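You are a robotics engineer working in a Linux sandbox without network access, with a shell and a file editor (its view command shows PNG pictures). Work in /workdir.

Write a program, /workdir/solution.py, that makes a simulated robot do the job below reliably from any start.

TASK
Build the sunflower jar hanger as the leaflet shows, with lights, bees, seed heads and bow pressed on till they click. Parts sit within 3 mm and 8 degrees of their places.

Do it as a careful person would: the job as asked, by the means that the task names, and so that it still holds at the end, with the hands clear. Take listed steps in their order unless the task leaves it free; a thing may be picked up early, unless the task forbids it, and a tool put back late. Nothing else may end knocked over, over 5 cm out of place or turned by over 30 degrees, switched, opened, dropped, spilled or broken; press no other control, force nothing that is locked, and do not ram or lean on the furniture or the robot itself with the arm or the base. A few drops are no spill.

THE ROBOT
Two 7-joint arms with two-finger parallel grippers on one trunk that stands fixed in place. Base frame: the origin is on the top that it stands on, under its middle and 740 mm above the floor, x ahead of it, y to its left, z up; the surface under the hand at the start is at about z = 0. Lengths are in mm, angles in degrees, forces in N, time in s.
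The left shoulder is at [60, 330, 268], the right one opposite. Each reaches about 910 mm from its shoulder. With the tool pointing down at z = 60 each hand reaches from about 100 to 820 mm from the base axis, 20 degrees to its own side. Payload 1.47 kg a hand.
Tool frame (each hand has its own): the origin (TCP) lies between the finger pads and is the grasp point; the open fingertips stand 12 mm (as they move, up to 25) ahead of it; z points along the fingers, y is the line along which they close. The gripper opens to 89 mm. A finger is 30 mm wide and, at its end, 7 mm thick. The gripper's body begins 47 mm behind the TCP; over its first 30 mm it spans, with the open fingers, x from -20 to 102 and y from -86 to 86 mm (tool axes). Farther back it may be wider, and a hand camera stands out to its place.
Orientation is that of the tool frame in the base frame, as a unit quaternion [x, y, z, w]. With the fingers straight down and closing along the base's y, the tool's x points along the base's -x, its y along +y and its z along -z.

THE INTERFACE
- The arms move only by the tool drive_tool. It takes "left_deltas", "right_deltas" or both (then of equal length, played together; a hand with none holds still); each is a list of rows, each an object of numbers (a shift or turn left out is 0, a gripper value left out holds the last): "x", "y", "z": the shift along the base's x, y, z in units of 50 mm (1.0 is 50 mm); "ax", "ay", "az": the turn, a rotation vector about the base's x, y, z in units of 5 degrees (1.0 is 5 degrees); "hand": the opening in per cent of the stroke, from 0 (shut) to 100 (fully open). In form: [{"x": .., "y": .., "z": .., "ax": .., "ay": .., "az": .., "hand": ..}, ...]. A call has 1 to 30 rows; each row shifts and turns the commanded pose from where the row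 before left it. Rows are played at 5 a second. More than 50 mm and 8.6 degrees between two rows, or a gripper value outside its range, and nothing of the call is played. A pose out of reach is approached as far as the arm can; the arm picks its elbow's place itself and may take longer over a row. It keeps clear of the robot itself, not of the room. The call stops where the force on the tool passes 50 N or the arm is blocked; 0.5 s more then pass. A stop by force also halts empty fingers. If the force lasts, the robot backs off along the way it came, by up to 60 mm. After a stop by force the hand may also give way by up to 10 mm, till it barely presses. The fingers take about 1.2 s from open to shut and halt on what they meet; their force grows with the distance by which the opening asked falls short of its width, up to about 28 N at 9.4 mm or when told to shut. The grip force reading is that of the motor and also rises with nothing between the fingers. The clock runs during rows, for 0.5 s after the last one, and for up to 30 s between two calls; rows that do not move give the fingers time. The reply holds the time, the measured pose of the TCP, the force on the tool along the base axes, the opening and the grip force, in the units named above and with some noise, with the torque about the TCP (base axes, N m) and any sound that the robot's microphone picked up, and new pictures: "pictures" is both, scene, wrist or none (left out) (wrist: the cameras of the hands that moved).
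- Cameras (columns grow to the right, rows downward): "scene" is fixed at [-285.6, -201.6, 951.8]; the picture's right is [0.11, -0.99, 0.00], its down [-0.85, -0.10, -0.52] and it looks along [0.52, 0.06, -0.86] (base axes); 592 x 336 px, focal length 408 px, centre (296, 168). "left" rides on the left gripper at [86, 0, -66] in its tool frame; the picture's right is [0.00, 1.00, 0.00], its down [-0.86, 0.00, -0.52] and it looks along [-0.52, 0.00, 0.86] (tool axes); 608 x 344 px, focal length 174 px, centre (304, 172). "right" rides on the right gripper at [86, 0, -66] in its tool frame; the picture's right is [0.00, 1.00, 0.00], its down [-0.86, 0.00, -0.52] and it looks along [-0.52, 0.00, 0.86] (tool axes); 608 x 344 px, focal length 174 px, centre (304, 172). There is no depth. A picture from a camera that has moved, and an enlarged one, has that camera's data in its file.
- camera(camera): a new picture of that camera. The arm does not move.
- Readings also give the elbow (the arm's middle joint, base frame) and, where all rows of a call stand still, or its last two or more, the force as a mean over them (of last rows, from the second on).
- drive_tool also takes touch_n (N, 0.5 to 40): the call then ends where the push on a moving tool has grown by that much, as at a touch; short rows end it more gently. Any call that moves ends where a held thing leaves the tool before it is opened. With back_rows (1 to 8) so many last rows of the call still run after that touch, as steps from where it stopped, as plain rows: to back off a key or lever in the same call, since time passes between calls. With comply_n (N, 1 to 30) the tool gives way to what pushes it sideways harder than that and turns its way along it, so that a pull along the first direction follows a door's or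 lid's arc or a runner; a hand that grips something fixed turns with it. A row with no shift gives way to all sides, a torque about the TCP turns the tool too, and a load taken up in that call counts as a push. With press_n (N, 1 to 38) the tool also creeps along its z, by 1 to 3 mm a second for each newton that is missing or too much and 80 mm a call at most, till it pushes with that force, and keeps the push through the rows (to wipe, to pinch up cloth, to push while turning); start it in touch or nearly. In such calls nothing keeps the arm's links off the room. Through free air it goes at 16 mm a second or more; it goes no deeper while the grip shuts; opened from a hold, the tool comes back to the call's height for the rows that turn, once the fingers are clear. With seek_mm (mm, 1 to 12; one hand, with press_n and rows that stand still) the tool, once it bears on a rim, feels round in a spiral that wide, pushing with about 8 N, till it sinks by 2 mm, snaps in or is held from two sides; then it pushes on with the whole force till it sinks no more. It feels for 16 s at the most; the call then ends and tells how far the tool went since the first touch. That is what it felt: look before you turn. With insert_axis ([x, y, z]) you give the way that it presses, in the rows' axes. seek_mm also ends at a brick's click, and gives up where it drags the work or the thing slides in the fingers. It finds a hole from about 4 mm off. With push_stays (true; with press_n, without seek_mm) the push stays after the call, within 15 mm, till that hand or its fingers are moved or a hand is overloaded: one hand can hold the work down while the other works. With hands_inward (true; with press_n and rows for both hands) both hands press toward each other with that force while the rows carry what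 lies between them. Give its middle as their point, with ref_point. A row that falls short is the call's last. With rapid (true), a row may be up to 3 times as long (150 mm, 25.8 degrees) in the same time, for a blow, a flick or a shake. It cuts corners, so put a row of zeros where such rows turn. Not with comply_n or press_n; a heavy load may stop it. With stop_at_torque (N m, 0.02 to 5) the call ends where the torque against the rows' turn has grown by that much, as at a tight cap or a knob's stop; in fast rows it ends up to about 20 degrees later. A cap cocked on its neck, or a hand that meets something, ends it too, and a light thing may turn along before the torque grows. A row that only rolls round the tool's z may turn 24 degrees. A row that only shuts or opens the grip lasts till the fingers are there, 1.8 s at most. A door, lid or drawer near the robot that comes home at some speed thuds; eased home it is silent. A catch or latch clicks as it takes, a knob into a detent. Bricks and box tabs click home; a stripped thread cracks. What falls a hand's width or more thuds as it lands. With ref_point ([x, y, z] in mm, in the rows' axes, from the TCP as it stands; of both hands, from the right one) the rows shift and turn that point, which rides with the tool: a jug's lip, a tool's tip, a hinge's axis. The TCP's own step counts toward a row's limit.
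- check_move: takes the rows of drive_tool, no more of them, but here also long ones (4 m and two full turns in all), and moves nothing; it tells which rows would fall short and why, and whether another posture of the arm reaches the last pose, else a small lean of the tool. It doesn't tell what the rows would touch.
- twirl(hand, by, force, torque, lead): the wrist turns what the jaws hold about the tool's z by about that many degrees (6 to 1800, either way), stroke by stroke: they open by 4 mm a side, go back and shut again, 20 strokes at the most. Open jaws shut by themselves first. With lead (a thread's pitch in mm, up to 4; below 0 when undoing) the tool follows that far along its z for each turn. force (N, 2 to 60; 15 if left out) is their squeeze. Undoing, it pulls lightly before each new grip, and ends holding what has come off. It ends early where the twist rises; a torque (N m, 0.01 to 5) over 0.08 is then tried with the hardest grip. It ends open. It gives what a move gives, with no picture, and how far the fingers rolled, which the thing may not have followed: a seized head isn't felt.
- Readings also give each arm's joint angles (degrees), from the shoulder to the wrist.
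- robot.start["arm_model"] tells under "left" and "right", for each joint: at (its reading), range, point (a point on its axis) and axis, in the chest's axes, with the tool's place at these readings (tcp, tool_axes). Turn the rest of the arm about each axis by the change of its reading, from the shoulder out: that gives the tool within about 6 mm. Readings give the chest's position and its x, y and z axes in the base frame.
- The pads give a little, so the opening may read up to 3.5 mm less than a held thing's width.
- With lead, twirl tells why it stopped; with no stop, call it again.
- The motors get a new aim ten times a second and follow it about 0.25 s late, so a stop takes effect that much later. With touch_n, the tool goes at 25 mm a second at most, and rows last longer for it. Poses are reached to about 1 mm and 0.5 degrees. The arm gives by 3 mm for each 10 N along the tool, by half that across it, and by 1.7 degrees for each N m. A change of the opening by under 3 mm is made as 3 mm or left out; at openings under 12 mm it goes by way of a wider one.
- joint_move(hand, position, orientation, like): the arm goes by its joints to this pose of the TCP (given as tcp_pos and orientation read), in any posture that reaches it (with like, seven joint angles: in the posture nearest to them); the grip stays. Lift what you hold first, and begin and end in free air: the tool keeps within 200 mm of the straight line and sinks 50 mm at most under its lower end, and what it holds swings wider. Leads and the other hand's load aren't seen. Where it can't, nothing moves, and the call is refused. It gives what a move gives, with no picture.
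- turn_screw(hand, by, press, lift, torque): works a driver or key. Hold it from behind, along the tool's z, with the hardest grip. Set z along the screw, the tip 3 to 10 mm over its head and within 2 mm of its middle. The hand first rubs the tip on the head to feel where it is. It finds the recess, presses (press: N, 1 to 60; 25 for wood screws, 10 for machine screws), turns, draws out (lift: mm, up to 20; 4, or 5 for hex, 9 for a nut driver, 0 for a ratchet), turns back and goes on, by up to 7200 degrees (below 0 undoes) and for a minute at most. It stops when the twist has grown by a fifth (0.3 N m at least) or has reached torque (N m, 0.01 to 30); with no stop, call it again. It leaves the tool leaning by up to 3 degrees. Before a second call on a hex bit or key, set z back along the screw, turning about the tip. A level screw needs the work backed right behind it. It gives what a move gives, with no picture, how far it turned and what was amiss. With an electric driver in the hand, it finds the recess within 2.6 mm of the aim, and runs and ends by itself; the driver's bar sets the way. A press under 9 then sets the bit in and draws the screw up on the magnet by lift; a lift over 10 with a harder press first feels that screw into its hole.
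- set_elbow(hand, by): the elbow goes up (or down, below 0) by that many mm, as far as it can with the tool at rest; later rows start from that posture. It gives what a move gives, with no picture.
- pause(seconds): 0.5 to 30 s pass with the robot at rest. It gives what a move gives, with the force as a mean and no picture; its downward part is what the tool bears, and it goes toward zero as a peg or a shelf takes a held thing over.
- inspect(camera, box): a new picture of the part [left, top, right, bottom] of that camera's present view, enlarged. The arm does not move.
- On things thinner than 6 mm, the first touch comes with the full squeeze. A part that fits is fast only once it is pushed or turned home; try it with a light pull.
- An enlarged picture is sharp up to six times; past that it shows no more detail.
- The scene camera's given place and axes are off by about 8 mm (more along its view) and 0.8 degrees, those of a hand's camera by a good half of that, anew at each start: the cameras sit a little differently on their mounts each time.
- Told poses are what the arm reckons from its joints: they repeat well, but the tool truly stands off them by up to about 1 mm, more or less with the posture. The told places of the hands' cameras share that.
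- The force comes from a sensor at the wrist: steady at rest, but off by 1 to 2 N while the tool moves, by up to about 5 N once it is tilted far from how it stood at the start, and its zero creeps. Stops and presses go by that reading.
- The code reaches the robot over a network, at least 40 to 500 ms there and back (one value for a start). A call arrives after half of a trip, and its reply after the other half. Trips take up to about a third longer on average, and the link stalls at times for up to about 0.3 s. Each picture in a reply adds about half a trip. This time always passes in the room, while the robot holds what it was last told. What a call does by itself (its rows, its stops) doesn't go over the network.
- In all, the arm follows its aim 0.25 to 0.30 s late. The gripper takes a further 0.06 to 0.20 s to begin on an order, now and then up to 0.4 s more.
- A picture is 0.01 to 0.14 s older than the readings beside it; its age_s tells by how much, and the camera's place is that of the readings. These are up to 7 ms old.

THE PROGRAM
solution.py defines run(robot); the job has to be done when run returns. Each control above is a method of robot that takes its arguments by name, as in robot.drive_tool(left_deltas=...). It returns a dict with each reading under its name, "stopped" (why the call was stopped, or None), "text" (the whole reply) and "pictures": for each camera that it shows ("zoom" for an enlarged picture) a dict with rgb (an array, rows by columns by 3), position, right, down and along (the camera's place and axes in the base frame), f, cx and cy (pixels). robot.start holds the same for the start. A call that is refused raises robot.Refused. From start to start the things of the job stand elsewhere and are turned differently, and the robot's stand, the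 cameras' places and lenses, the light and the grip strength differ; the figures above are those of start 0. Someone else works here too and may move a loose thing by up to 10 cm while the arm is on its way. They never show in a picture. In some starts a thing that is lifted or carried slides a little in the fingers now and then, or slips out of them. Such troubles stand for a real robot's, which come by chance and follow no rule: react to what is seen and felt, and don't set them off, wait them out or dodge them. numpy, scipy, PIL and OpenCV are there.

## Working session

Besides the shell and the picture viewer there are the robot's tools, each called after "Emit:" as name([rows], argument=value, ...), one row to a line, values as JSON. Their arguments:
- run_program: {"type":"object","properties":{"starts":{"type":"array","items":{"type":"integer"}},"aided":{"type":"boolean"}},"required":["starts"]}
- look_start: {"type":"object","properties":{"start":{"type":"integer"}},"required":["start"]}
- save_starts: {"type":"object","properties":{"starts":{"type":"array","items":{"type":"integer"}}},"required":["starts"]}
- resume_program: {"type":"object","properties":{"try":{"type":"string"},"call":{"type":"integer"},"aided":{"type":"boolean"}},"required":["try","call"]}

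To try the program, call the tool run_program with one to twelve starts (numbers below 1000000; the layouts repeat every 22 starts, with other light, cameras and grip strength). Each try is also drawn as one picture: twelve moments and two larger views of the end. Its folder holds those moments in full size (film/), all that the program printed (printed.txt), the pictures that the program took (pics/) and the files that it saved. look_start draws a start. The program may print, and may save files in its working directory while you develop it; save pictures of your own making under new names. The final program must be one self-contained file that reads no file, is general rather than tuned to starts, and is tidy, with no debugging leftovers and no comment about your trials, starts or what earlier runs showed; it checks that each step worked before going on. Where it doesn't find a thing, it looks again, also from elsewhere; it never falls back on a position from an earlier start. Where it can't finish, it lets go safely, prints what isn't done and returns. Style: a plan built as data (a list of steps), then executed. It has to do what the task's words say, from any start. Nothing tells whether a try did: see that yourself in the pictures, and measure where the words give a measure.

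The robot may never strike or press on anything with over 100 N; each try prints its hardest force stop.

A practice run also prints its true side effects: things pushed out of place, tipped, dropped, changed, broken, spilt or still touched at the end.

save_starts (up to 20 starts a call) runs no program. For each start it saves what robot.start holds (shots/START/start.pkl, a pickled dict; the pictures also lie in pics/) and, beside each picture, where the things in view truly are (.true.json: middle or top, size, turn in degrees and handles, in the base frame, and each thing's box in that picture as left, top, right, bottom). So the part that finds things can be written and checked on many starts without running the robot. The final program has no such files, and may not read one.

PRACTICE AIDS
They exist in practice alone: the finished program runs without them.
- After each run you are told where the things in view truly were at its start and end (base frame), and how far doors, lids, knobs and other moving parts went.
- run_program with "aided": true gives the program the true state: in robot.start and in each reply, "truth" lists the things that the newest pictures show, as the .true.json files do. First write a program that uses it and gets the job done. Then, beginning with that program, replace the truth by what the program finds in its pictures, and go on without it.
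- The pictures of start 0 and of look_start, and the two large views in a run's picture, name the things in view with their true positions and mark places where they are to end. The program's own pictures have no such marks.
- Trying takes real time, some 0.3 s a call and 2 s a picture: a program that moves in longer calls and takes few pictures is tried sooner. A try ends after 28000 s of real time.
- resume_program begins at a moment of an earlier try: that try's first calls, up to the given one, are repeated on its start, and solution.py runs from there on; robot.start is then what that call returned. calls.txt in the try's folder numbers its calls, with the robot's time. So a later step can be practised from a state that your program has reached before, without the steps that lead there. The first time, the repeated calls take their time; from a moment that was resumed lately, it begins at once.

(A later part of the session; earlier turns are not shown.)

```bash
cd /workdir; cat dev/src/80_planner.py
```

```text
# ---------------------------------------------------------------- planning how to move a part

SWEEP = 90.0  # how far the fingertips go to push a thing out of a tight spot
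EASES = (0.0, 0.6, 1.3)  # shares of the safety margins that are given up in turn where there is little room


@dataclass(eq=False)
class Step:
    name: str
    kind: Kind
    seat: np.ndarray  # the part's place on the board
    entry: float  # how far over its seat it first meets the board's pin or hole
    clicks: bool = False


@dataclass(eq=False)
class Transfer:
    """One pick and place."""
    thing: Thing
    hand: str
    hold: Hold
    tool: np.ndarray  # in the thing's frame
    opening: float
    posture: np.ndarray  # in which the hand stands over the thing
    cost: float
    slant: float = 0.0  # of the way down to the thing
    spot: np.ndarray = None  # the pose in which the thing is set down, unless it goes to its seat
    troubles: int = 0


def can_set_down(tools):
    """Whether the tools, given over a level surface, point down and keep the hand off it."""
    balls = hand_balls(20)[1]
    return ((tools[:, 2, 2] < -0.25) & ((apply(tools, balls[:, :3])[..., 2] - balls[:, 3]).min(1) > 4)
            & (apply(tools, box((-15, 0, 20), (15, 0, 25)))[..., 2].min(1) > -3))


def hanging(way):
    """The pose of a held thing when the fingers point straight down, and it or they reach the table."""
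    T = pose(R=downward(0)) @ inverse(way.tool)
    return raised(T, max(-apply(T, way.thing.kind.shape.points)[:, 2].min(), 27))


def sweeps(thing, way):
    """Poses in which the shut fingertips stand behind the thing, to push it along that way; and how poor each push is."""
    pads, points, side = hand_balls(0)[0], thing.points, np.cross(UP, way)
    leans = [np.eye(3), *about(1, [25, -25, 45, -45]), *about(0, [25, -25, 45, -45])]
    heading = np.degrees(np.arctan2(way[1], way[0]))
    offsets = [(share * np.ptp(points @ side), up) for share in (0, 0.2, -0.2, 0.35, -0.35, 0.5, -0.5)
               for up in (1.8, 0.65 * np.ptp(points[:, 2]))]
    tools, costs = [], []
    for R in (about(2, heading + yaw) @ lean @ downward(0) for yaw in (0, 90, 180, 270) for lean in leans):
        balls = pads[:, :3] @ R.T
        bottom = (balls[:, 2] - pads[:, 3]).min()
        tip = balls[balls[:, 2] < bottom + 12]
        back = (points @ way).min() - (tip @ way).max() - 12
        for aside, up in offsets:
            tools.append(pose(back * way + ((thing.middle - tip.mean(0)) @ side + aside) * side + (thing.foot[2] + up - bottom) * UP, R))
            costs.append(abs(aside) + up / 4 + 2 * abs(R[:, 0] @ way))
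    return np.array(tools), np.array(costs)


def tipping(thing, tool):
    """The pose just over the table from which a thing, gripped so and let go, falls upright or onto its side; and its cost."""
    shape, on_back = thing.kind.shape, thing.rest[2, 2] < -0.5
    by_its_side = on_back and len(thing.kind.rests) > 2
    tools = np.array([pose(R=downward(0, tilt)) for tilt in range(-72, 55, 2)])
    poses = tools @ inverse(tool)
    pads, rest = ((apply(tools, balls[:, :3])[..., 2] - balls[:, 3]).min(1) for balls in hand_balls(40))
    lowest = apply(poses, shape.points)[..., 2].min(1)
    drop = np.maximum(lowest - np.minimum(pads - 2.5, rest - 8), 2)
    lean = np.degrees(np.arccos(np.clip(poses[:, 2, 2], -1, 1)))
    balance = np.degrees(np.arctan2((shape.points @ np.cross(tool[:3, 1], UP)).max(), shape.height / 2))
    costs = np.where(lean < balance - (4 if on_back else 25), lean / 10,
                     np.where(by_its_side & (np.abs(lean - 90) < 1.5), 12, np.inf)) + np.where(drop < 13, drop / 2, np.inf)
    k = np.argmin(costs)
    return flat(z=drop[k] - lowest[k]) @ poses[k], costs[k]


class Planner(Scout):
    """Chooses the part, the hand and the grip, and where to set a part down in between."""

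    def costs(self, space, poses, tools, per_degree=1 / 15, slant=0.0):
        """What it takes to grip a thing in each pose (rows) at each tool pose (columns), and the postures over it."""
        tools = np.asarray(poses)[:, None] @ tools
        costs, postures = space.reach(tools, self.joints(space.hand), slant=slant)
        return costs + per_degree * lean_of(tools), postures

    def grips(self, thing, without=()):
        """The ways in which the hands can take the thing where it lies, the easiest first."""
        if any(thing.bears(other) for other in self.things if other not in without):
            return []
        ways = []
        for hand in HANDS:
            for hold in (hold for hold in thing.kind.holds if hold.rest[2, :3] @ thing.pose[2, :3] > 0.3):
                tools = hold.tools(self.ease > 0)
                for spare, slant, penalty in [(12, 0, 0.0), (7, 0, 1.5)] + [(9, 1.4, 1.0)] * (self.ease > 0):
                    space = self.space_for(hand, hold.width + spare, (thing, *without))
                    extra = penalty + hold.cost + 0.4 * (hand in self.parked)
                    costs, postures = (a[0] for a in self.costs(space, [thing.pose], tools, slant=slant))
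                    ways += [Transfer(thing, hand, hold, tool, hold.width + spare, q, cost + extra, slant)
                             for tool, q, cost in zip(tools, postures, costs) if np.isfinite(cost)]
                    tools = tools[np.isinf(costs)]
                    if not len(tools):
                        break
        return sorted(ways, key=lambda way: way.cost)

    def seat_costs(self, step, hand, tools, without):
        """What it takes to bring the part to its seat with each of these grips."""
        space = self.space_for(hand, step.kind.holds[0].width + 8, without)
        return self.costs(space, step.kind.alike(self.board.pose @ step.seat), tools)[0].min(0)

    def spots(self, thing):
        """Free places on the table, those with room round them and on the way to the board first."""
        taken = np.vstack([self.obstacles((thing,))[::4], self.cells[~self.seen | (self.doubt == 0) | (self.doubt > 1)]])
        room = cKDTree(taken[:, :2]).query(self.cells[:, :2])[0] - max(thing.kind.shape.radius, 20)
        cost = (norm(self.cells - thing.middle) + norm(self.cells - self.board.middle)) / 300 + np.maximum(70 - room, 0) / 15
        chosen = []
        for k in np.argsort(cost + 0.3 * RANDOM.random(len(cost))):
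            if room[k] > 15 and len(chosen) < 30 and all(norm(self.cells[k] - other) > 55 for other, _ in chosen):
                chosen.append((self.cells[k], cost[k]))
        return chosen

    def grips_to_seat(self, step, thing):
        """For each hand the best few grips in which it can bring the thing to its seat: (room, tools, costs)."""
        hold, onward = thing.kind.holds[0], []
        tools = hold.tools(self.ease > 0)
        for hand in HANDS:
            costs = self.seat_costs(step, hand, tools, (thing,))
            best = np.argsort(costs)[:min(4, np.isfinite(costs).sum())]
            onward += [(self.space_for(hand, hold.width + 12, (thing,)), tools[best], costs[best])] * (len(best) > 0)
        return onward

    def grips_to_right(self, thing):
        """For each hand the grips in which it can stand the lying thing up or tip it over: (room, tools, costs)."""
        onward = []
        for hold in (hold for hold in thing.kind.holds if hold.rest is thing.rest):
            tools = hold.tools()[can_set_down(hold.tools()) | np.isfinite([tipping(thing, tool)[1] for tool in hold.tools()])]
            onward += [(self.space_for(hand, hold.width + 12, (thing,)), tools, lean_of(thing.rest @ tools) / 15)
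                       for hand in HANDS if len(tools)]
        return onward

    def by_way_of_table(self, ways, rest, onward=None):
        """The best of these ways to set their thing down in that rest, where one of the onward grips can take it."""
        ways = [way for way in ways if can_set_down(rest @ way.tool[None])[0]]
        ways = [way for hand in HANDS for way in [way for way in ways if way.hand == hand][:4]]
        if not ways or onward == []:
            return None
        thing, found = ways[0].thing, []
        spaces = [self.space_for(way.hand, way.hold.width + 12, (thing,)) for way in ways]
        for spot, spot_cost in self.spots(thing):
            poses = np.array([flat(*spot, yaw) @ rest for yaw in AROUND])
            after = 0.0 if onward is None else np.min(
                [(self.costs(space, poses, tools)[0] + costs).min(1) for space, tools, costs in onward], 0)
            if np.isinf(np.min(after)):
                continue
            totals = np.array([way.cost + spot_cost + after + self.costs(space, poses, way.tool[None], 1 / 40)[0][:, 0]
                               for way, space in zip(ways, spaces)])
            k, turn = np.unravel_index(np.argmin(totals), totals.shape)
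            if np.isfinite(totals[k, turn]):
                found.append(replace(ways[k], cost=totals[k, turn], spot=poses[turn]))
            if len(found) == 4:
                break
        return min(found, key=lambda way: way.cost, default=None)

    def aside(self, ways):
        """The best of these ways to put their thing out of the way: upright, else as it lay, else as it hangs."""
        rests = [UPRIGHT, ways[0].hold.rest, hanging(ways[0])] if ways else []
        return next(filter(None, (self.by_way_of_table(ways, rest) for rest in rests)), None)

    def tip_over(self, ways):
        """The best of these ways to turn their thing, which lies on its back or side, toward upright."""
        options = sorted(((way, *tipping(way.thing, way.tool)) for way in ways), key=lambda option: option[0].cost + 2 * option[2])
        return next(filter(None, (self.by_way_of_table([way], T) for way, T, cost in options[:4] if np.isfinite(cost))), None)

    def straight_to_seat(self, step, ways):
        """The best of these ways that goes on to the seat in the same grip, or None."""
        found = []
        for hand in HANDS:
            some = [way for way in ways if way.hand == hand and way.hold is step.kind.holds[0]]
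            costs = self.seat_costs(step, hand, np.array([way.tool for way in some]), (some[0].thing,)) if some else ()
            found += [replace(way, cost=way.cost + cost) for way, cost in zip(some, costs) if np.isfinite(cost)]
        return min(found, key=lambda way: way.cost, default=None)

    def transfers(self, step):
        """Transfers that bring a part for that step nearer to its seat, the best sort first; None where there is none."""
        near_seat = cKDTree(Thing(step.kind, self.board.pose @ step.seat).cloud[:, :2])
        in_the_way = [thing for thing in self.things if near_seat.query(thing.cloud[:, :2])[0].min() < 3]
        for other in in_the_way:
            if other.kind is not step.kind:
                yield self.aside(self.grips(other))
        parts = ([thing for thing in in_the_way if thing.kind is step.kind]
                 or [thing for thing in self.things if thing.kind is step.kind])
        free = sorted(filter(None, map(self.grips, parts)), key=lambda ways: ways[0].cost)
        yield min(filter(None, (self.straight_to_seat(step, ways) for ways in free)), key=lambda way: way.cost, default=None)
        for ways in free:
            yield self.by_way_of_table(ways, UPRIGHT, self.grips_to_seat(step, ways[0].thing))
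        for ways in (ways for ways in free if ways[0].hold.rest is not UPRIGHT):
            yield self.by_way_of_table(ways, UPRIGHT) or self.tip_over(ways)
            yield self.by_way_of_table(ways, ways[0].hold.rest, self.grips_to_right(ways[0].thing))
        for thing in (thing for thing in parts if all(ways[0].thing is not thing for ways in free)):
            for other in sorted(self.things, key=lambda other: norm(other.middle - thing.middle))[1:4]:
                if self.grips(thing, (other,)):
                    yield self.aside(self.grips(other))

    def plan(self, step):
        """The next transfer for that step, with full margins if that can be; None if there is none."""
        for self.ease in (0.0, 0.3, 1.0):
            for transfer in filter(None, self.transfers(step)):
                return transfer
        self.ease = 0.0

    def ways_out(self, thing):
        """Directions in which the thing can slide away, and how tight it is where each one leads."""
        others = self.obstacles((thing,))
        others = cKDTree(others[others[:, 2] > thing.foot[2] + 2, :2])
        for way in level(oval(1, count=24), 0):
            path = thing.cloud + np.linspace(0, SWEEP - 15, 6)[:, None, None] * way
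            beside = others.query(path[..., :2], distance_upper_bound=60)[0].min(1)
            room = np.minimum(self.space(HANDS[0]).from_room(path, 0), gap_between(path, np.zeros(1), FIXED_BALLS[:, :3], FIXED_BALLS[:, 3]))
            if beside[2:].min() > 2 and room.min() > min(room[0], 0) - 2 and self.on_table(thing.middle + 2 * SWEEP * way):
                yield way, norm(path[-1, 0] - self.board.middle) / 40 - min(beside[-1], room[-1], 50) / 8

    def plan_sweep(self, thing):
        """How to push a thing out of a tight spot: hand, pose, posture over it and shift; or None."""
        self.ease, options = EASES[-1], []
        for way, tightness in self.ways_out(thing):
            tools, poor = sweeps(thing, way)
            for hand in HANDS:
                through = self.space_for(hand, 0, (thing,))
                free = np.min([through.hand_gap(pose(far * way) @ tools) for far in np.linspace(0, SWEEP, 7)], 0) > 0
                if free.any():
                    costs, postures = (a[0] for a in self.costs(self.space_for(hand, 0), [np.eye(4)], tools[free]))
                    options += [(cost + tightness + RANDOM.random(), hand, tool, q, SWEEP * way)
                                for cost, tool, q in zip(costs + poor[free], tools[free], postures) if np.isfinite(cost)]
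        return min(options, key=lambda option: option[0])[1:] if options else None

    def crampedness(self, step, shift):
        """How hard the step's seat is to get at, with the board shifted so far; 0 if there is room enough."""
        step = replace(step, seat=inverse(self.board.pose) @ pose(shift) @ self.board.pose @ step.seat)
        cost = min(self.seat_costs(step, hand, step.kind.holds[0].tools(), (self.board,)).min() for hand in HANDS)
        return np.clip(cost - 2.5, 0, 10)

    def plan_slide(self, steps):
        """The shift of the board that gives most room at these seats without its running into anything."""
        others = cKDTree(self.obstacles((self.board,))[:, :2])
        outline = self.board.cloud[::5]

        def cost(shift):
            room = others.query(outline[:, :2] + shift[:2])[0].min() if others.n else np.inf
            return (sum(self.crampedness(step, shift) for step in steps) + norm(shift) / 30 + max(20 - room, 0) / 5
                    + 10 * (~self.on_table(outline + 1.3 * shift)).any())

        return min([np.zeros(3), *level(oval(20, count=12), 0), *level(oval(33, count=12), 0)], key=cost)

    def plan_press(self, step, hand):
        """How to set the shut fingertips, or their lower edge, on the seated part: hand, pose and posture over it."""
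        top = apply(self.board.pose @ step.seat, [0, 0, step.kind.shape.height])
        tools = np.array([pose(top, downward(yaw_of(self.tool(hand)) + yaw, tilt)) @ flat(-13.5 * np.sign(tilt), 0, -fingertip(0))
                          for yaw in AROUND for tilt in (0, 8, -8, 15, -15, 22, -22, 30, -30)])
        for self.ease in EASES:
            options = [(cost + 2 * (arm != hand) + lean_of(tool) / 3, arm, tool, q) for arm in HANDS
                       for cost, q, tool in zip(*self.space_for(arm, 0).reach(tools, self.joints(arm), 45), tools)
                       if np.isfinite(cost)]
            if options:
                return min(options, key=lambda option: option[0])[1:]
        raise Trouble(f"no hand can press on the {step.kind.name}")
```

```bash
cd /workdir; cat dev/src/90_worker.py
```

```text
# ---------------------------------------------------------------- doing the work

class Worker(Planner):
    """Picks the parts up, fits them and checks each step."""

    def __init__(self, robot):
        super().__init__(robot)
        self.held = None  # the transfer that is under way
        self.inserted_by = None  # the hand that has just put a part on its seat

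    def load(self, hand):
        if self.held and self.held.hand == hand:
            cloud = self.held.thing.kind.shape.cloud
            cloud = cloud[np.unique(np.round(cloud / 12), axis=0, return_index=True)[1]]
            return np.c_[apply(inverse(self.held.tool), cloud), np.full(len(cloud), 5.0)]

    def open_wide(self, hand, width):
        """Open the fingers so that the camera sees past them, as far as there is room."""
        for opening in (max(width + 20, 64), width + 20):
            if self.space_for(hand, opening).hand_gap(self.tool(hand)[None])[0] > 0:
                return self.grip(hand, opening)

    def lower(self, hand, goal, force, step=1.5, beyond=2.0):
        """Go straight down till something is touched; returns how high the tool then stands over the goal."""
        self.shift(hand, [0, 0, goal[2, 3] - beyond - self.tool(hand)[2, 3]], step=step, touch_n=force, rest=2)
        return self.tool(hand)[2, 3] - goal[2, 3]

    def close_on(self, transfer, goal):
        """Go down round the thing to that pose of the tool, and shut the fingers on it."""
        hand, name = transfer.hand, transfer.thing.kind.name
        self.grip(hand, transfer.opening)
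        self.move(hand, raised(goal, 22, transfer.slant), rest=2)
        self.move(hand, raised(goal, 5, transfer.slant), step=8, touch_n=4, rest=2)
        stopped = self.move(hand, goal, step=2, touch_n=4, rest=1)
        if apart(self.tool(hand), goal)[0] > 2.5:
            self.refused[hand].append(self.joints(hand))
            raise Trouble(f"the fingers can't get down beside the {name}")
        if stopped:
            self.shift(hand, [0, 0, 1])
        if not transfer.hold.suits(self.grip(hand, 0)):
            self.grip(hand, transfer.opening)
            raise Trouble(f"the fingers didn't close on the {name}")

    def slide_board(self, transfer, shift):
        """Draw the board over the table by its large post."""
        hand = transfer.hand
        self.travel(hand, transfer.posture, STROKE)
        self.sight_board(self.look(hand), self.board.middle)
        self.close_on(transfer, self.board.pose @ transfer.tool)
        before = self.tool(hand)
        self.shift(hand, shift, step=3, touch_n=14, rest=2)
        self.board.pose = levelled(self.tool(hand) @ inverse(before) @ self.board.pose)
        self.grip(hand, transfer.opening)
        self.shift(hand, [0, 0, HOVER], step=15)
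        self.grip(hand, STROKE)
        whole = self.look(hand)
        self.sight_board(whole, self.board.middle)
        self.take_stock(whole, self.board.middle, 260, 2)

    def make_room(self, steps):
        """Draw the board a little away from the robot, if that is in the way at one of the seats."""
        cramped, goal = [step for step in steps if self.crampedness(step, np.zeros(3))], None
        for _ in range(3 * bool(cramped)):
            try:
                if goal is None:
                    self.survey(self.board.middle)
                    self.survey(self.board.middle)
                    goal = self.board.middle + self.plan_slide(cramped)
                shift, ways = (goal - self.board.middle) * [1, 1, 0], self.grips(self.board)
                if ways and norm(shift) > 8:
                    self.slide_board(ways[0], shift)
            except MISHAPS as trouble:
                print(f"board: {trouble}")
                self.recover(trouble)

    def pick(self, transfer):
        """Take a last look at the thing from close by, then grip and lift it."""
        hand, hold, name = transfer.hand, transfer.hold, transfer.thing.kind.name
        self.travel(hand, transfer.posture, transfer.opening)
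        self.open_wide(hand, hold.width)
        expected = transfer.thing
        self.take_stock(self.look(hand), expected.middle, expected.kind.shape.radius + 55)
        planned = expected.pose @ transfer.tool
        options = [(thing, T) for thing in self.things if thing.kind is expected.kind and thing is not expected
                   for T in thing.kind.alike(thing.pose) if np.all(np.less(apart(T @ transfer.tool, planned), 20))]
        if not options:
            self.things = [thing for thing in self.things if thing is not expected]
            if not any(thing.kind is expected.kind and norm(thing.middle - expected.middle) < 40 for thing in self.things):
                self.suspect(expected.middle, 90, 1.5)
                self.refused[hand].append(transfer.posture)
            raise Trouble(f"the {name} isn't where it was")
        thing, T = min(options, key=lambda option: sum(apart(option[1] @ transfer.tool, planned)))
        goal = T @ transfer.tool
        way_down = np.array([raised(goal, by, transfer.slant) for by in (0, 10, 20, 35)])
        if (any(thing.bears(other) for other in self.things)
                or self.space_for(hand, transfer.opening, (thing,)).hand_gap(way_down).min() < -0.8):
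            raise Trouble(f"there is no room for the fingers round the {name}")
        self.close_on(transfer, goal)
        self.things.remove(thing)
        self.held = replace(transfer, thing=thing, tool=inverse(T) @ self.tool(hand))
        self.held.tool[:3, 3] -= self.held.tool[:3, 1] * ((self.held.tool[:3, 3] - transfer.tool[:3, 3]) @ self.held.tool[:3, 1])
        if self.board.bears(thing) and self.shift(hand, [0, 0, 32], step=4, touch_n=4):
            self.move(hand, goal, step=4, touch_n=10)
            self.release(8)
            self.refused[hand].append(transfer.posture)
            self.suspect(thing.middle, 60, 2)
            raise Trouble(f"the {name} is caught on the board")
        self.move(hand, raised(goal, HOVER, transfer.slant), step=15)

    def sweep(self, thing):
        """Push a thing that no hand can take toward open table, if there is a way to."""
        plan = self.plan_sweep(thing)
        if plan:
            hand, tool, q, shift = plan
            self.travel(hand, q, 0)
            self.move(hand, raised(tool, 25), touch_n=6, rest=2)
            if not self.move(hand, tool, step=3, touch_n=4, rest=1):
                self.shift(hand, shift, step=4, touch_n=6)
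            self.refused[hand].append(self.joints(hand))
            self.shift(hand, [0, 0, HOVER], step=15)
            self.things.remove(thing)
            self.lose(thing.kind, thing.middle + shift / 2, 70)

    def in_hand(self):
        """The held part, where it is taken to be."""
        held = self.held
        if self.opening(held.hand) < held.hold.width - 7 - held.hold.yields:
            raise Dropped(f"the {held.thing.kind.name} is no longer in the fingers")
        return Thing(held.thing.kind, self.tool(held.hand) @ inverse(held.tool))

    def sight_held(self, whole):
        """Measure how the part sits in the fingers; returns it."""
        held, tool, guess = self.held, self.tool(self.held.hand), self.in_hand()
        picture = replace(self.enlarge(whole, guess.points, 10), gloom=0.3)
        thing, quality = refine([picture], guess, [2, 2, 1, 2, 2, 2], (3, 1.5, 0.7))
        if quality < GOOD + 0.1:
            slid = [Thing(guess.kind, tool @ twist([x, 0, z, 0, pitch, 0]) @ inverse(held.tool))
                    for x, z in ((0, 0), (-6, 0), (6, 0), (0, 5)) for pitch in (0, -12, 12)]
            thing, quality = max([(thing, quality + 0.1)] + [
                refine([picture], start, [4, 4, 4, 6, 6, 4], (5, 3, 1.5, 0.7)) for start in slid], key=lambda found: found[1])
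        if quality < FAIR:
            raise Trouble(f"the {guess.kind.name} can't be made out in the fingers")
        if thing.kind in self.fallen:
            thing = right_way_up(picture, thing)
        held.tool = inverse(thing.pose) @ tool
        return thing

    def carry(self, poses):
        """Bring the held part over the easiest of these poses; returns its number."""
        held = self.held
        for self.ease in EASES:
            space = self.space_for(held.hand, held.hold.width + 8)
            costs, postures = self.costs(space, raised(np.array(poses), 2 * self.ease), held.tool[None])
            if np.isfinite(costs.min()):
                self.travel(held.hand, postures[np.argmin(costs), 0])
                return np.argmin(costs)
        raise Trouble(f"the {held.thing.kind.name} can't be brought to its place in this grip")

    def release(self, *spares):
        held = self.held
        self.held = None
        for spare in spares:
            self.grip(held.hand, held.hold.width + spare)
        self.shift(held.hand, [0, 0, HOVER], step=15)

    def set_down(self):
        """Put the held part on its free spot of the table."""
        held, hand = self.held, self.held.hand
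        self.carry([held.spot])
        whole = self.look(hand)
        thing, placed = self.in_hand(), Thing(held.thing.kind, held.spot)
        self.take_stock(whole, placed.middle, 120, covered=[thing])
        goal = held.spot @ held.tool
        if (cKDTree(self.obstacles(())[:, :2]).query(placed.cloud[:, :2])[0].min() < 8
                or self.space_for(hand, held.hold.width + 12).hand_gap(raised(goal, 2)[None])[0] < -0.8):
            raise Trouble(f"the spot for the {thing.kind.name} isn't free")
        self.move(hand, raised(goal, 7), step=10, touch_n=5, rest=1)
        too_high = all(self.lower(hand, goal, force, 1.2, 3) > 3 for force in (2, 4))
        if too_high and held.troubles < 2:
            raise Trouble(f"the {thing.kind.name} can't be set down")
        self.release(9, 12)
        if np.allclose(placed.pose[2], placed.rest[2]) and not too_high:
            self.things.append(placed)
        else:
            self.lose(thing.kind, placed.middle, 70)

    def feel_in(self, step, hand, goal, width):
        """Lower the held part to the tool's goal, feeling round if it bears on a rim; returns whether it went in."""
        for height in (6, 2.5):
            self.move(hand, raised(goal, step.entry + height), step=4, rest=2)
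        left, inside = self.lower(hand, goal, 4), min(step.entry - 2.2, 3.5)
        if left > step.entry + 3:
            self.refused[hand].append(self.joints(hand))
            self.suspect(goal[:3, 3], 60, 2)
            raise Trouble(f"something is in the way of the {step.kind.name}")
        if left > inside:
            self.shift(hand, [], rest=2, press_n=5, seek_mm=width, insert_axis=[0, 0, -1])
            x, y, left = self.tool(hand)[:3, 3] - goal[:3, 3]
            if left < inside:
                self.board.pose = flat(x, y) @ self.board.pose
        return left < inside

    def insert(self, step):
        """Put the held part onto its pin or into its hole, and let go once it is there."""
        held, hand = self.held, self.held.hand
        seats = step.kind.alike(step.seat)
        seat = seats[self.carry(self.board.pose @ seats)]
        self.clicked = went_in = False
        for width in (2.5, 2.5, 4, 4):
            goal = self.board.pose @ seat @ held.tool
            self.move(hand, raised(goal, step.entry + 12), step=15, touch_n=8)
            whole, before = self.look(hand, goal[:3, 3]), self.in_hand()
            thing = self.sight_held(whole)
            self.sight_board(whole, apply(self.board.pose, seat[:3, 3]), [thing])
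            goal = self.board.pose @ seat @ held.tool
            if np.any(np.greater(apart(self.tool(hand), raised(goal, step.entry + 12)), (25, 10))):
                raise Trouble(f"the {step.kind.name} or the board has shifted")
            sure = went_in and np.all(np.less(off_seat(thing, before.pose), (1.5, 4)))  # it went in without sliding
            went_in = self.feel_in(step, hand, goal, width)
            if went_in and (self.clicked or sure or self.sits(step, self.in_hand(), self.look(hand, goal[:3, 3]), 4)):
                self.inserted_by = hand
                return self.release(8)
            self.shift(hand, [0, 0, goal[2, 3] + step.entry + 6 - self.tool(hand)[2, 3]], step=8)
        held.troubles += 1
        raise Trouble(f"the {step.kind.name} won't go on")

    def sits(self, step, guess, whole, within):
        """Whether the picture shows the part, taken to be at the guess, within that distance of its seat."""
        picture = replace(self.enlarge(whole, guess.points, 12), gloom=0.4)
        thing, quality = refine([picture], guess, [2, 2, 1, 2, 2, 4], (4, 2, 1, 0.7), BOARD_TOP - guess.pose[2, 3])
        return quality > FAIR and np.all(np.less(off_seat(thing, self.board.pose @ step.seat), (within, 7)))

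    def press(self, step, hand):
        """Push the part home with the shut fingertips, harder and harder till it clicks; returns the hand that did so."""
        hand, goal, q = self.plan_press(step, hand)
        if np.abs(q - self.joints(hand)).max() > 20:
            self.travel(hand, q, 0)
        self.grip(hand, 0)
        self.move(hand, raised(goal, 8), step=15, touch_n=8, rest=3)
        idle = self.force(hand)
        loads = (10, 20, 29, 37, 43, 46, 48) if self.lower(hand, goal, 3, 1.2, 4) < 5 else ()
        touch, pushed = self.tool(hand)[:3, 3], np.zeros(3)
        for load in loads:
            push = (give(hand, self.joints(hand)) @ (self.force(hand) - idle - load * UP)
                    + (touch - self.tool(hand)[:3, 3]) * [1, 1, 0])
            if self.clicked or self.shift(hand, push, rest=3):
                break
            pushed += push
        self.shift(hand, -pushed, step=5)
        if not self.clicked:
            self.refused[hand].append(self.joints(hand))
        self.shift(hand, [0, 0, HOVER - 10], step=15)
        return hand

    def check(self, step, hand):
        """Look at the board, from other sides if need be; returns whether the part sits on it as it should."""
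        self.open_wide(hand, step.kind.holds[0].width)
        for turn in (0, 120, 120):
            seated = Thing(step.kind, self.board.pose @ step.seat)
            yaws = yaw_of(self.tool(hand)) + 180 + turn + np.array([-60, -30, 0, 30, 60])
            if turn and not self.view(hand, seated.middle, 190, (15, 30, 45), yaws):
                continue
            whole = self.look(hand, seated.middle)
            with suppress(Trouble):
                self.sight_board(whole, seated.middle, [seated])
            if self.sits(step, Thing(step.kind, self.board.pose @ step.seat), whole, 2.5):
                return True
        return False

    def secure(self, step):
        """Press the inserted part home if it clicks, and make sure that it sits."""
        for _ in range(3 * step.clicks):
            if not self.clicked:
                self.inserted_by = self.press(step, self.inserted_by)
        sits = self.check(step, self.inserted_by) or self.clicked
        self.inserted_by = None
        if not sits:
            self.suspect(apply(self.board.pose, step.seat[:3, 3]), 60, 2)
            raise Trouble(f"the {step.kind.name} doesn't sit right")
        if step.clicks and not self.clicked:
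            print(f"{step.name}: it sits in its place, but no click was heard")
        self.done.append(step)

    def next_transfer(self, step):
        """Plan the next transfer; till there is one, look round and push parts out of tight spots."""
        if self.doubt.max() > 1:
            self.survey()
        for attempt in range(14):
            transfer = self.plan(step)
            if transfer:
                return transfer
            stuck = [thing for thing in self.things if thing.kind is step.kind]
            if stuck and attempt > 1:
                self.sweep(stuck[attempt % len(stuck)])
            self.survey(self.fallen.get(step.kind) if attempt % 2 else None)
        raise Missing(f"no {step.kind.name} can be found that a hand can take")

    def advance(self, step):
        """Do the next thing that the step needs."""
        if self.held and self.held.troubles > (self.held.spot is None):
            self.held = self.aside([self.held]) or self.held
        if self.inserted_by:
            self.secure(step)
        elif not self.held:
            self.pick(self.next_transfer(step))
        elif self.held.spot is None:
            self.insert(step)
        else:
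            self.set_down()

    def recover(self, trouble):
        """Get the hands clear after trouble, and note where a lost part may lie."""
        if self.held and isinstance(trouble, Dropped):
            self.lose(self.held.thing.kind, self.tool(self.held.hand)[:3, 3], 120)
            self.held = None
            self.call("pause", seconds=2)
        if self.held:
            self.held.troubles += 1
            self.refused[self.held.hand].append(self.joints(self.held.hand))
        for hand in HANDS:
            with suppress(Trouble):
                self.rise(hand)

    def carry_out(self, step):
        """Do one step of the plan, trying again after trouble."""
        troubles = 0
        for _ in range(70):
            if step in self.done or troubles > 20:
                break
            try:
                self.advance(step)
            except MISHAPS as trouble:
                print(f"{step.name}: {trouble}")
                troubles += 7 if isinstance(trouble, Missing) else 1
                self.recover(trouble)
        if step not in self.done:
            raise Trouble(f"the {step.name} can't be fitted")

    def look_over(self):
        """Look at the finished work; a step whose part has come loose again counts as not done."""
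        self.fallen.update({step.kind: self.board.middle for step in self.done if not step.clicks})
        self.survey(self.board.middle)
        for step in [step for step in self.done if any(thing.kind is step.kind for thing in self.things)]:
            if not any(self.check(step, hand) for hand in HANDS):
                print(f"{step.name}: it has come loose")
                self.done.remove(step)

    def stand_clear(self):
        """Put down what is still held, and take the hands away from the work."""
        with suppress(*MISHAPS):
            if self.held:
                self.held = self.aside([self.held]) or self.held
                if self.held.spot is not None:
                    self.set_down()
        with suppress(Trouble):
            if self.held:
                self.lower(self.held.hand, np.eye(4), 4, 10)
                self.release(12)
        for hand in HANDS if self.leaflet is not None else ():
            with suppress(*MISHAPS):
                self.rise(hand)
                self.park(hand)


def off_seat(thing, seat):
    """How far, and by what angle, a thing lies from its seat."""
    if not thing.kind.turns:
        return norm(thing.pose[:3, 3] - seat[:3, 3]), lean_of(inverse(seat) @ thing.pose)
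    distances, angles = apart(thing.kind.alike(seat), thing.pose)
    return distances[0], angles.min()
```

```bash
cd /workdir; cat dev/src/95_run.py; cat dev/t_sweep.py; cat dev/src/00_head.py
```

```text
# ---------------------------------------------------------------- the job, in the leaflet's order

PLAN = [
    *(Step(f"leaf {n}", LEAF, flat(x, y, BOARD_TOP, yaw), 8.8) for n, (x, y, yaw) in enumerate(LEAF_PLACES, 1)),
    Step("welcome plate", PLATE, flat(-82, -52, BOARD_TOP), 8.7),
    Step("raffia band", BAND, flat(-139, 0, BOARD_TOP), 17),
    *(Step(f"bee {n}", BEE, flat(*at, BOARD_TOP), 5.3, True) for n, at in enumerate(BEE_PINS, 1)),
    *(Step(f"light {n}", LIGHT, flat(*at, 4), 8, True) for n, at in enumerate(LIGHT_HOLES, 1)),
    *(Step(f"{size} orange ring", RINGS[size, "orange"], flat(*at, 22), 31) for size, at in POSTS.items()),
    *(Step(f"{size} yellow ring", RINGS[size, "yellow"], flat(*at, 34, 180 / 14), 19) for size, at in POSTS.items()),
    *(Step(HEADS[size].name, HEADS[size], flat(*at, 46), 7, True) for size, at in POSTS.items()),
    Step("bow", BOW, flat(*BAND_PINS[0], 23), 6, True),
]


def run(robot):
    worker = Worker(robot)
    try:
        worker.get_bearings()
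        worker.make_room(PLAN)
        for step in PLAN:
            worker.carry_out(step)
        worker.look_over()
        for step in PLAN:
            worker.carry_out(step)
    except MISHAPS as trouble:
        print(f"Stopped: {trouble}.")
    worker.stand_clear()
    missing = [step.name for step in PLAN if step not in worker.done]
    print("Not done: " + ", ".join(missing) if missing else "The jar hanger is built.")
from dbg import *
from t_rescue import last
for run in ('035_start6','035_start20','035_start18'):
    w=restore(last(run)); th=[t for t in w.things if t.kind is BEE]
    for t in th:
        t.pose=raised(t.pose,-t.foot[2]); t0=time.time(); print(run,r1(t.middle),'grips',[len(w.grips(t)) for w.ease in (0,1)]); p=w.plan_sweep(t)
        print('   ',p and (p[0],r1(p[1][:3,3]),'z',r1(p[1][:3,2],2),'x',r1(p[1][:3,0],2),r1(p[3])),'ease',w.ease,'%.1fs'%(time.time()-t0))
"""Build the sunflower jar hanger as the leaflet shows.

Lengths are in mm, angles in degrees; poses are 4 x 4 matrices in the base frame.
"""
import heapq
from contextlib import suppress
from dataclasses import dataclass, field, replace
from functools import cache, cached_property

import cv2
import numpy as np
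from scipy.optimize import minimize
from scipy.spatial import ConvexHull, cKDTree
from scipy.spatial.transform import Rotation


class Trouble(Exception):
    """Something didn't go as planned; the message says what."""


class Dropped(Trouble):
    """What a hand held is no longer in it."""


class Missing(Trouble):
    """A long search has turned up no part that a hand can take."""


class Refusal(Trouble):
    """The robot wouldn't carry out a call."""


MISHAPS = (Trouble, ValueError, cv2.error)  # a picture that shows nothing useful may break a calculation, too


# ---------------------------------------------------------------- geometry

UP = np.array([0.0, 0.0, 1.0])


def about(axis, degrees):
    """Rotation matrices about the x, y or z axis (0, 1, 2)."""
    angle = np.radians(degrees)
    i, j = (axis + 1) % 3, (axis + 2) % 3
    R = np.zeros(np.shape(angle) + (3, 3))
    R[..., axis, axis] = 1
    R[..., i, i] = R[..., j, j] = np.cos(angle)
    R[..., j, i] = np.sin(angle)
    R[..., i, j] = -R[..., j, i]
    return R


def pose(position=(0, 0, 0), R=np.eye(3)):
    T = np.eye(4)
    T[:3, :3], T[:3, 3] = R, position
    return T


def flat(x=0.0, y=0.0, z=0.0, yaw=0.0):
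    return pose((x, y, z), about(2, yaw))


def twist(v):
    """The pose of a shift v[:3] and a rotation vector v[3:]."""
    return pose(v[:3], Rotation.from_rotvec(v[3:], degrees=True).as_matrix())


def inverse(T):
    return np.linalg.inv(T)


def apply(T, points):
    return np.asarray(points, float) @ np.swapaxes(T[..., :3, :3], -1, -2) + (
        T[:3, 3] if T.ndim == 2 else T[..., None, :3, 3])


def raised(T, by, slant=0.0):
    """The pose that much higher; with a slant, a leaning tool is drawn back along its fingers, too."""
    T = flat(z=by) @ T
    T[..., :2, 3] -= slant * by * T[..., :2, 2]
    return T


def difference(A, B):
    """Shift and rotation vector that lead from A to B, in the base's axes."""
    turn = B[..., :3, :3] @ np.swapaxes(A[..., :3, :3], -1, -2)
    return np.concatenate([B[..., :3, 3] - A[..., :3, 3],
                           Rotation.from_matrix(turn).as_rotvec(degrees=True)], -1)


def apart(A, B):
    """Distance and angle between two poses."""
    d = difference(A, B)
    return norm(d[..., :3]), norm(d[..., 3:])


def norm(v):
    return np.linalg.norm(v, axis=-1)


def unit(v):
    return v / np.maximum(norm(v), 1e-9)[..., None]


def wrap(degrees, period=360.0):
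    return (degrees + period / 2) % period - period / 2


def yaw_of(T):
    return np.degrees(np.arctan2(T[1, 0], T[0, 0]))


def levelled(T):
    """The nearest pose that stands upright on the table."""
    return flat(*T[:2, 3], 0, yaw_of(T))


def lean_of(T):
    """The angle between a pose's z axis and the vertical line."""
    return np.degrees(np.arccos(np.minimum(np.abs(T[..., 2, 2]), 1)))


def downward(yaw, tilt=0.0):
    """Tool axes with the camera facing along yaw and the fingers leaning that way by tilt."""
    return about(2, yaw) @ about(1, 180.0 - tilt)
```

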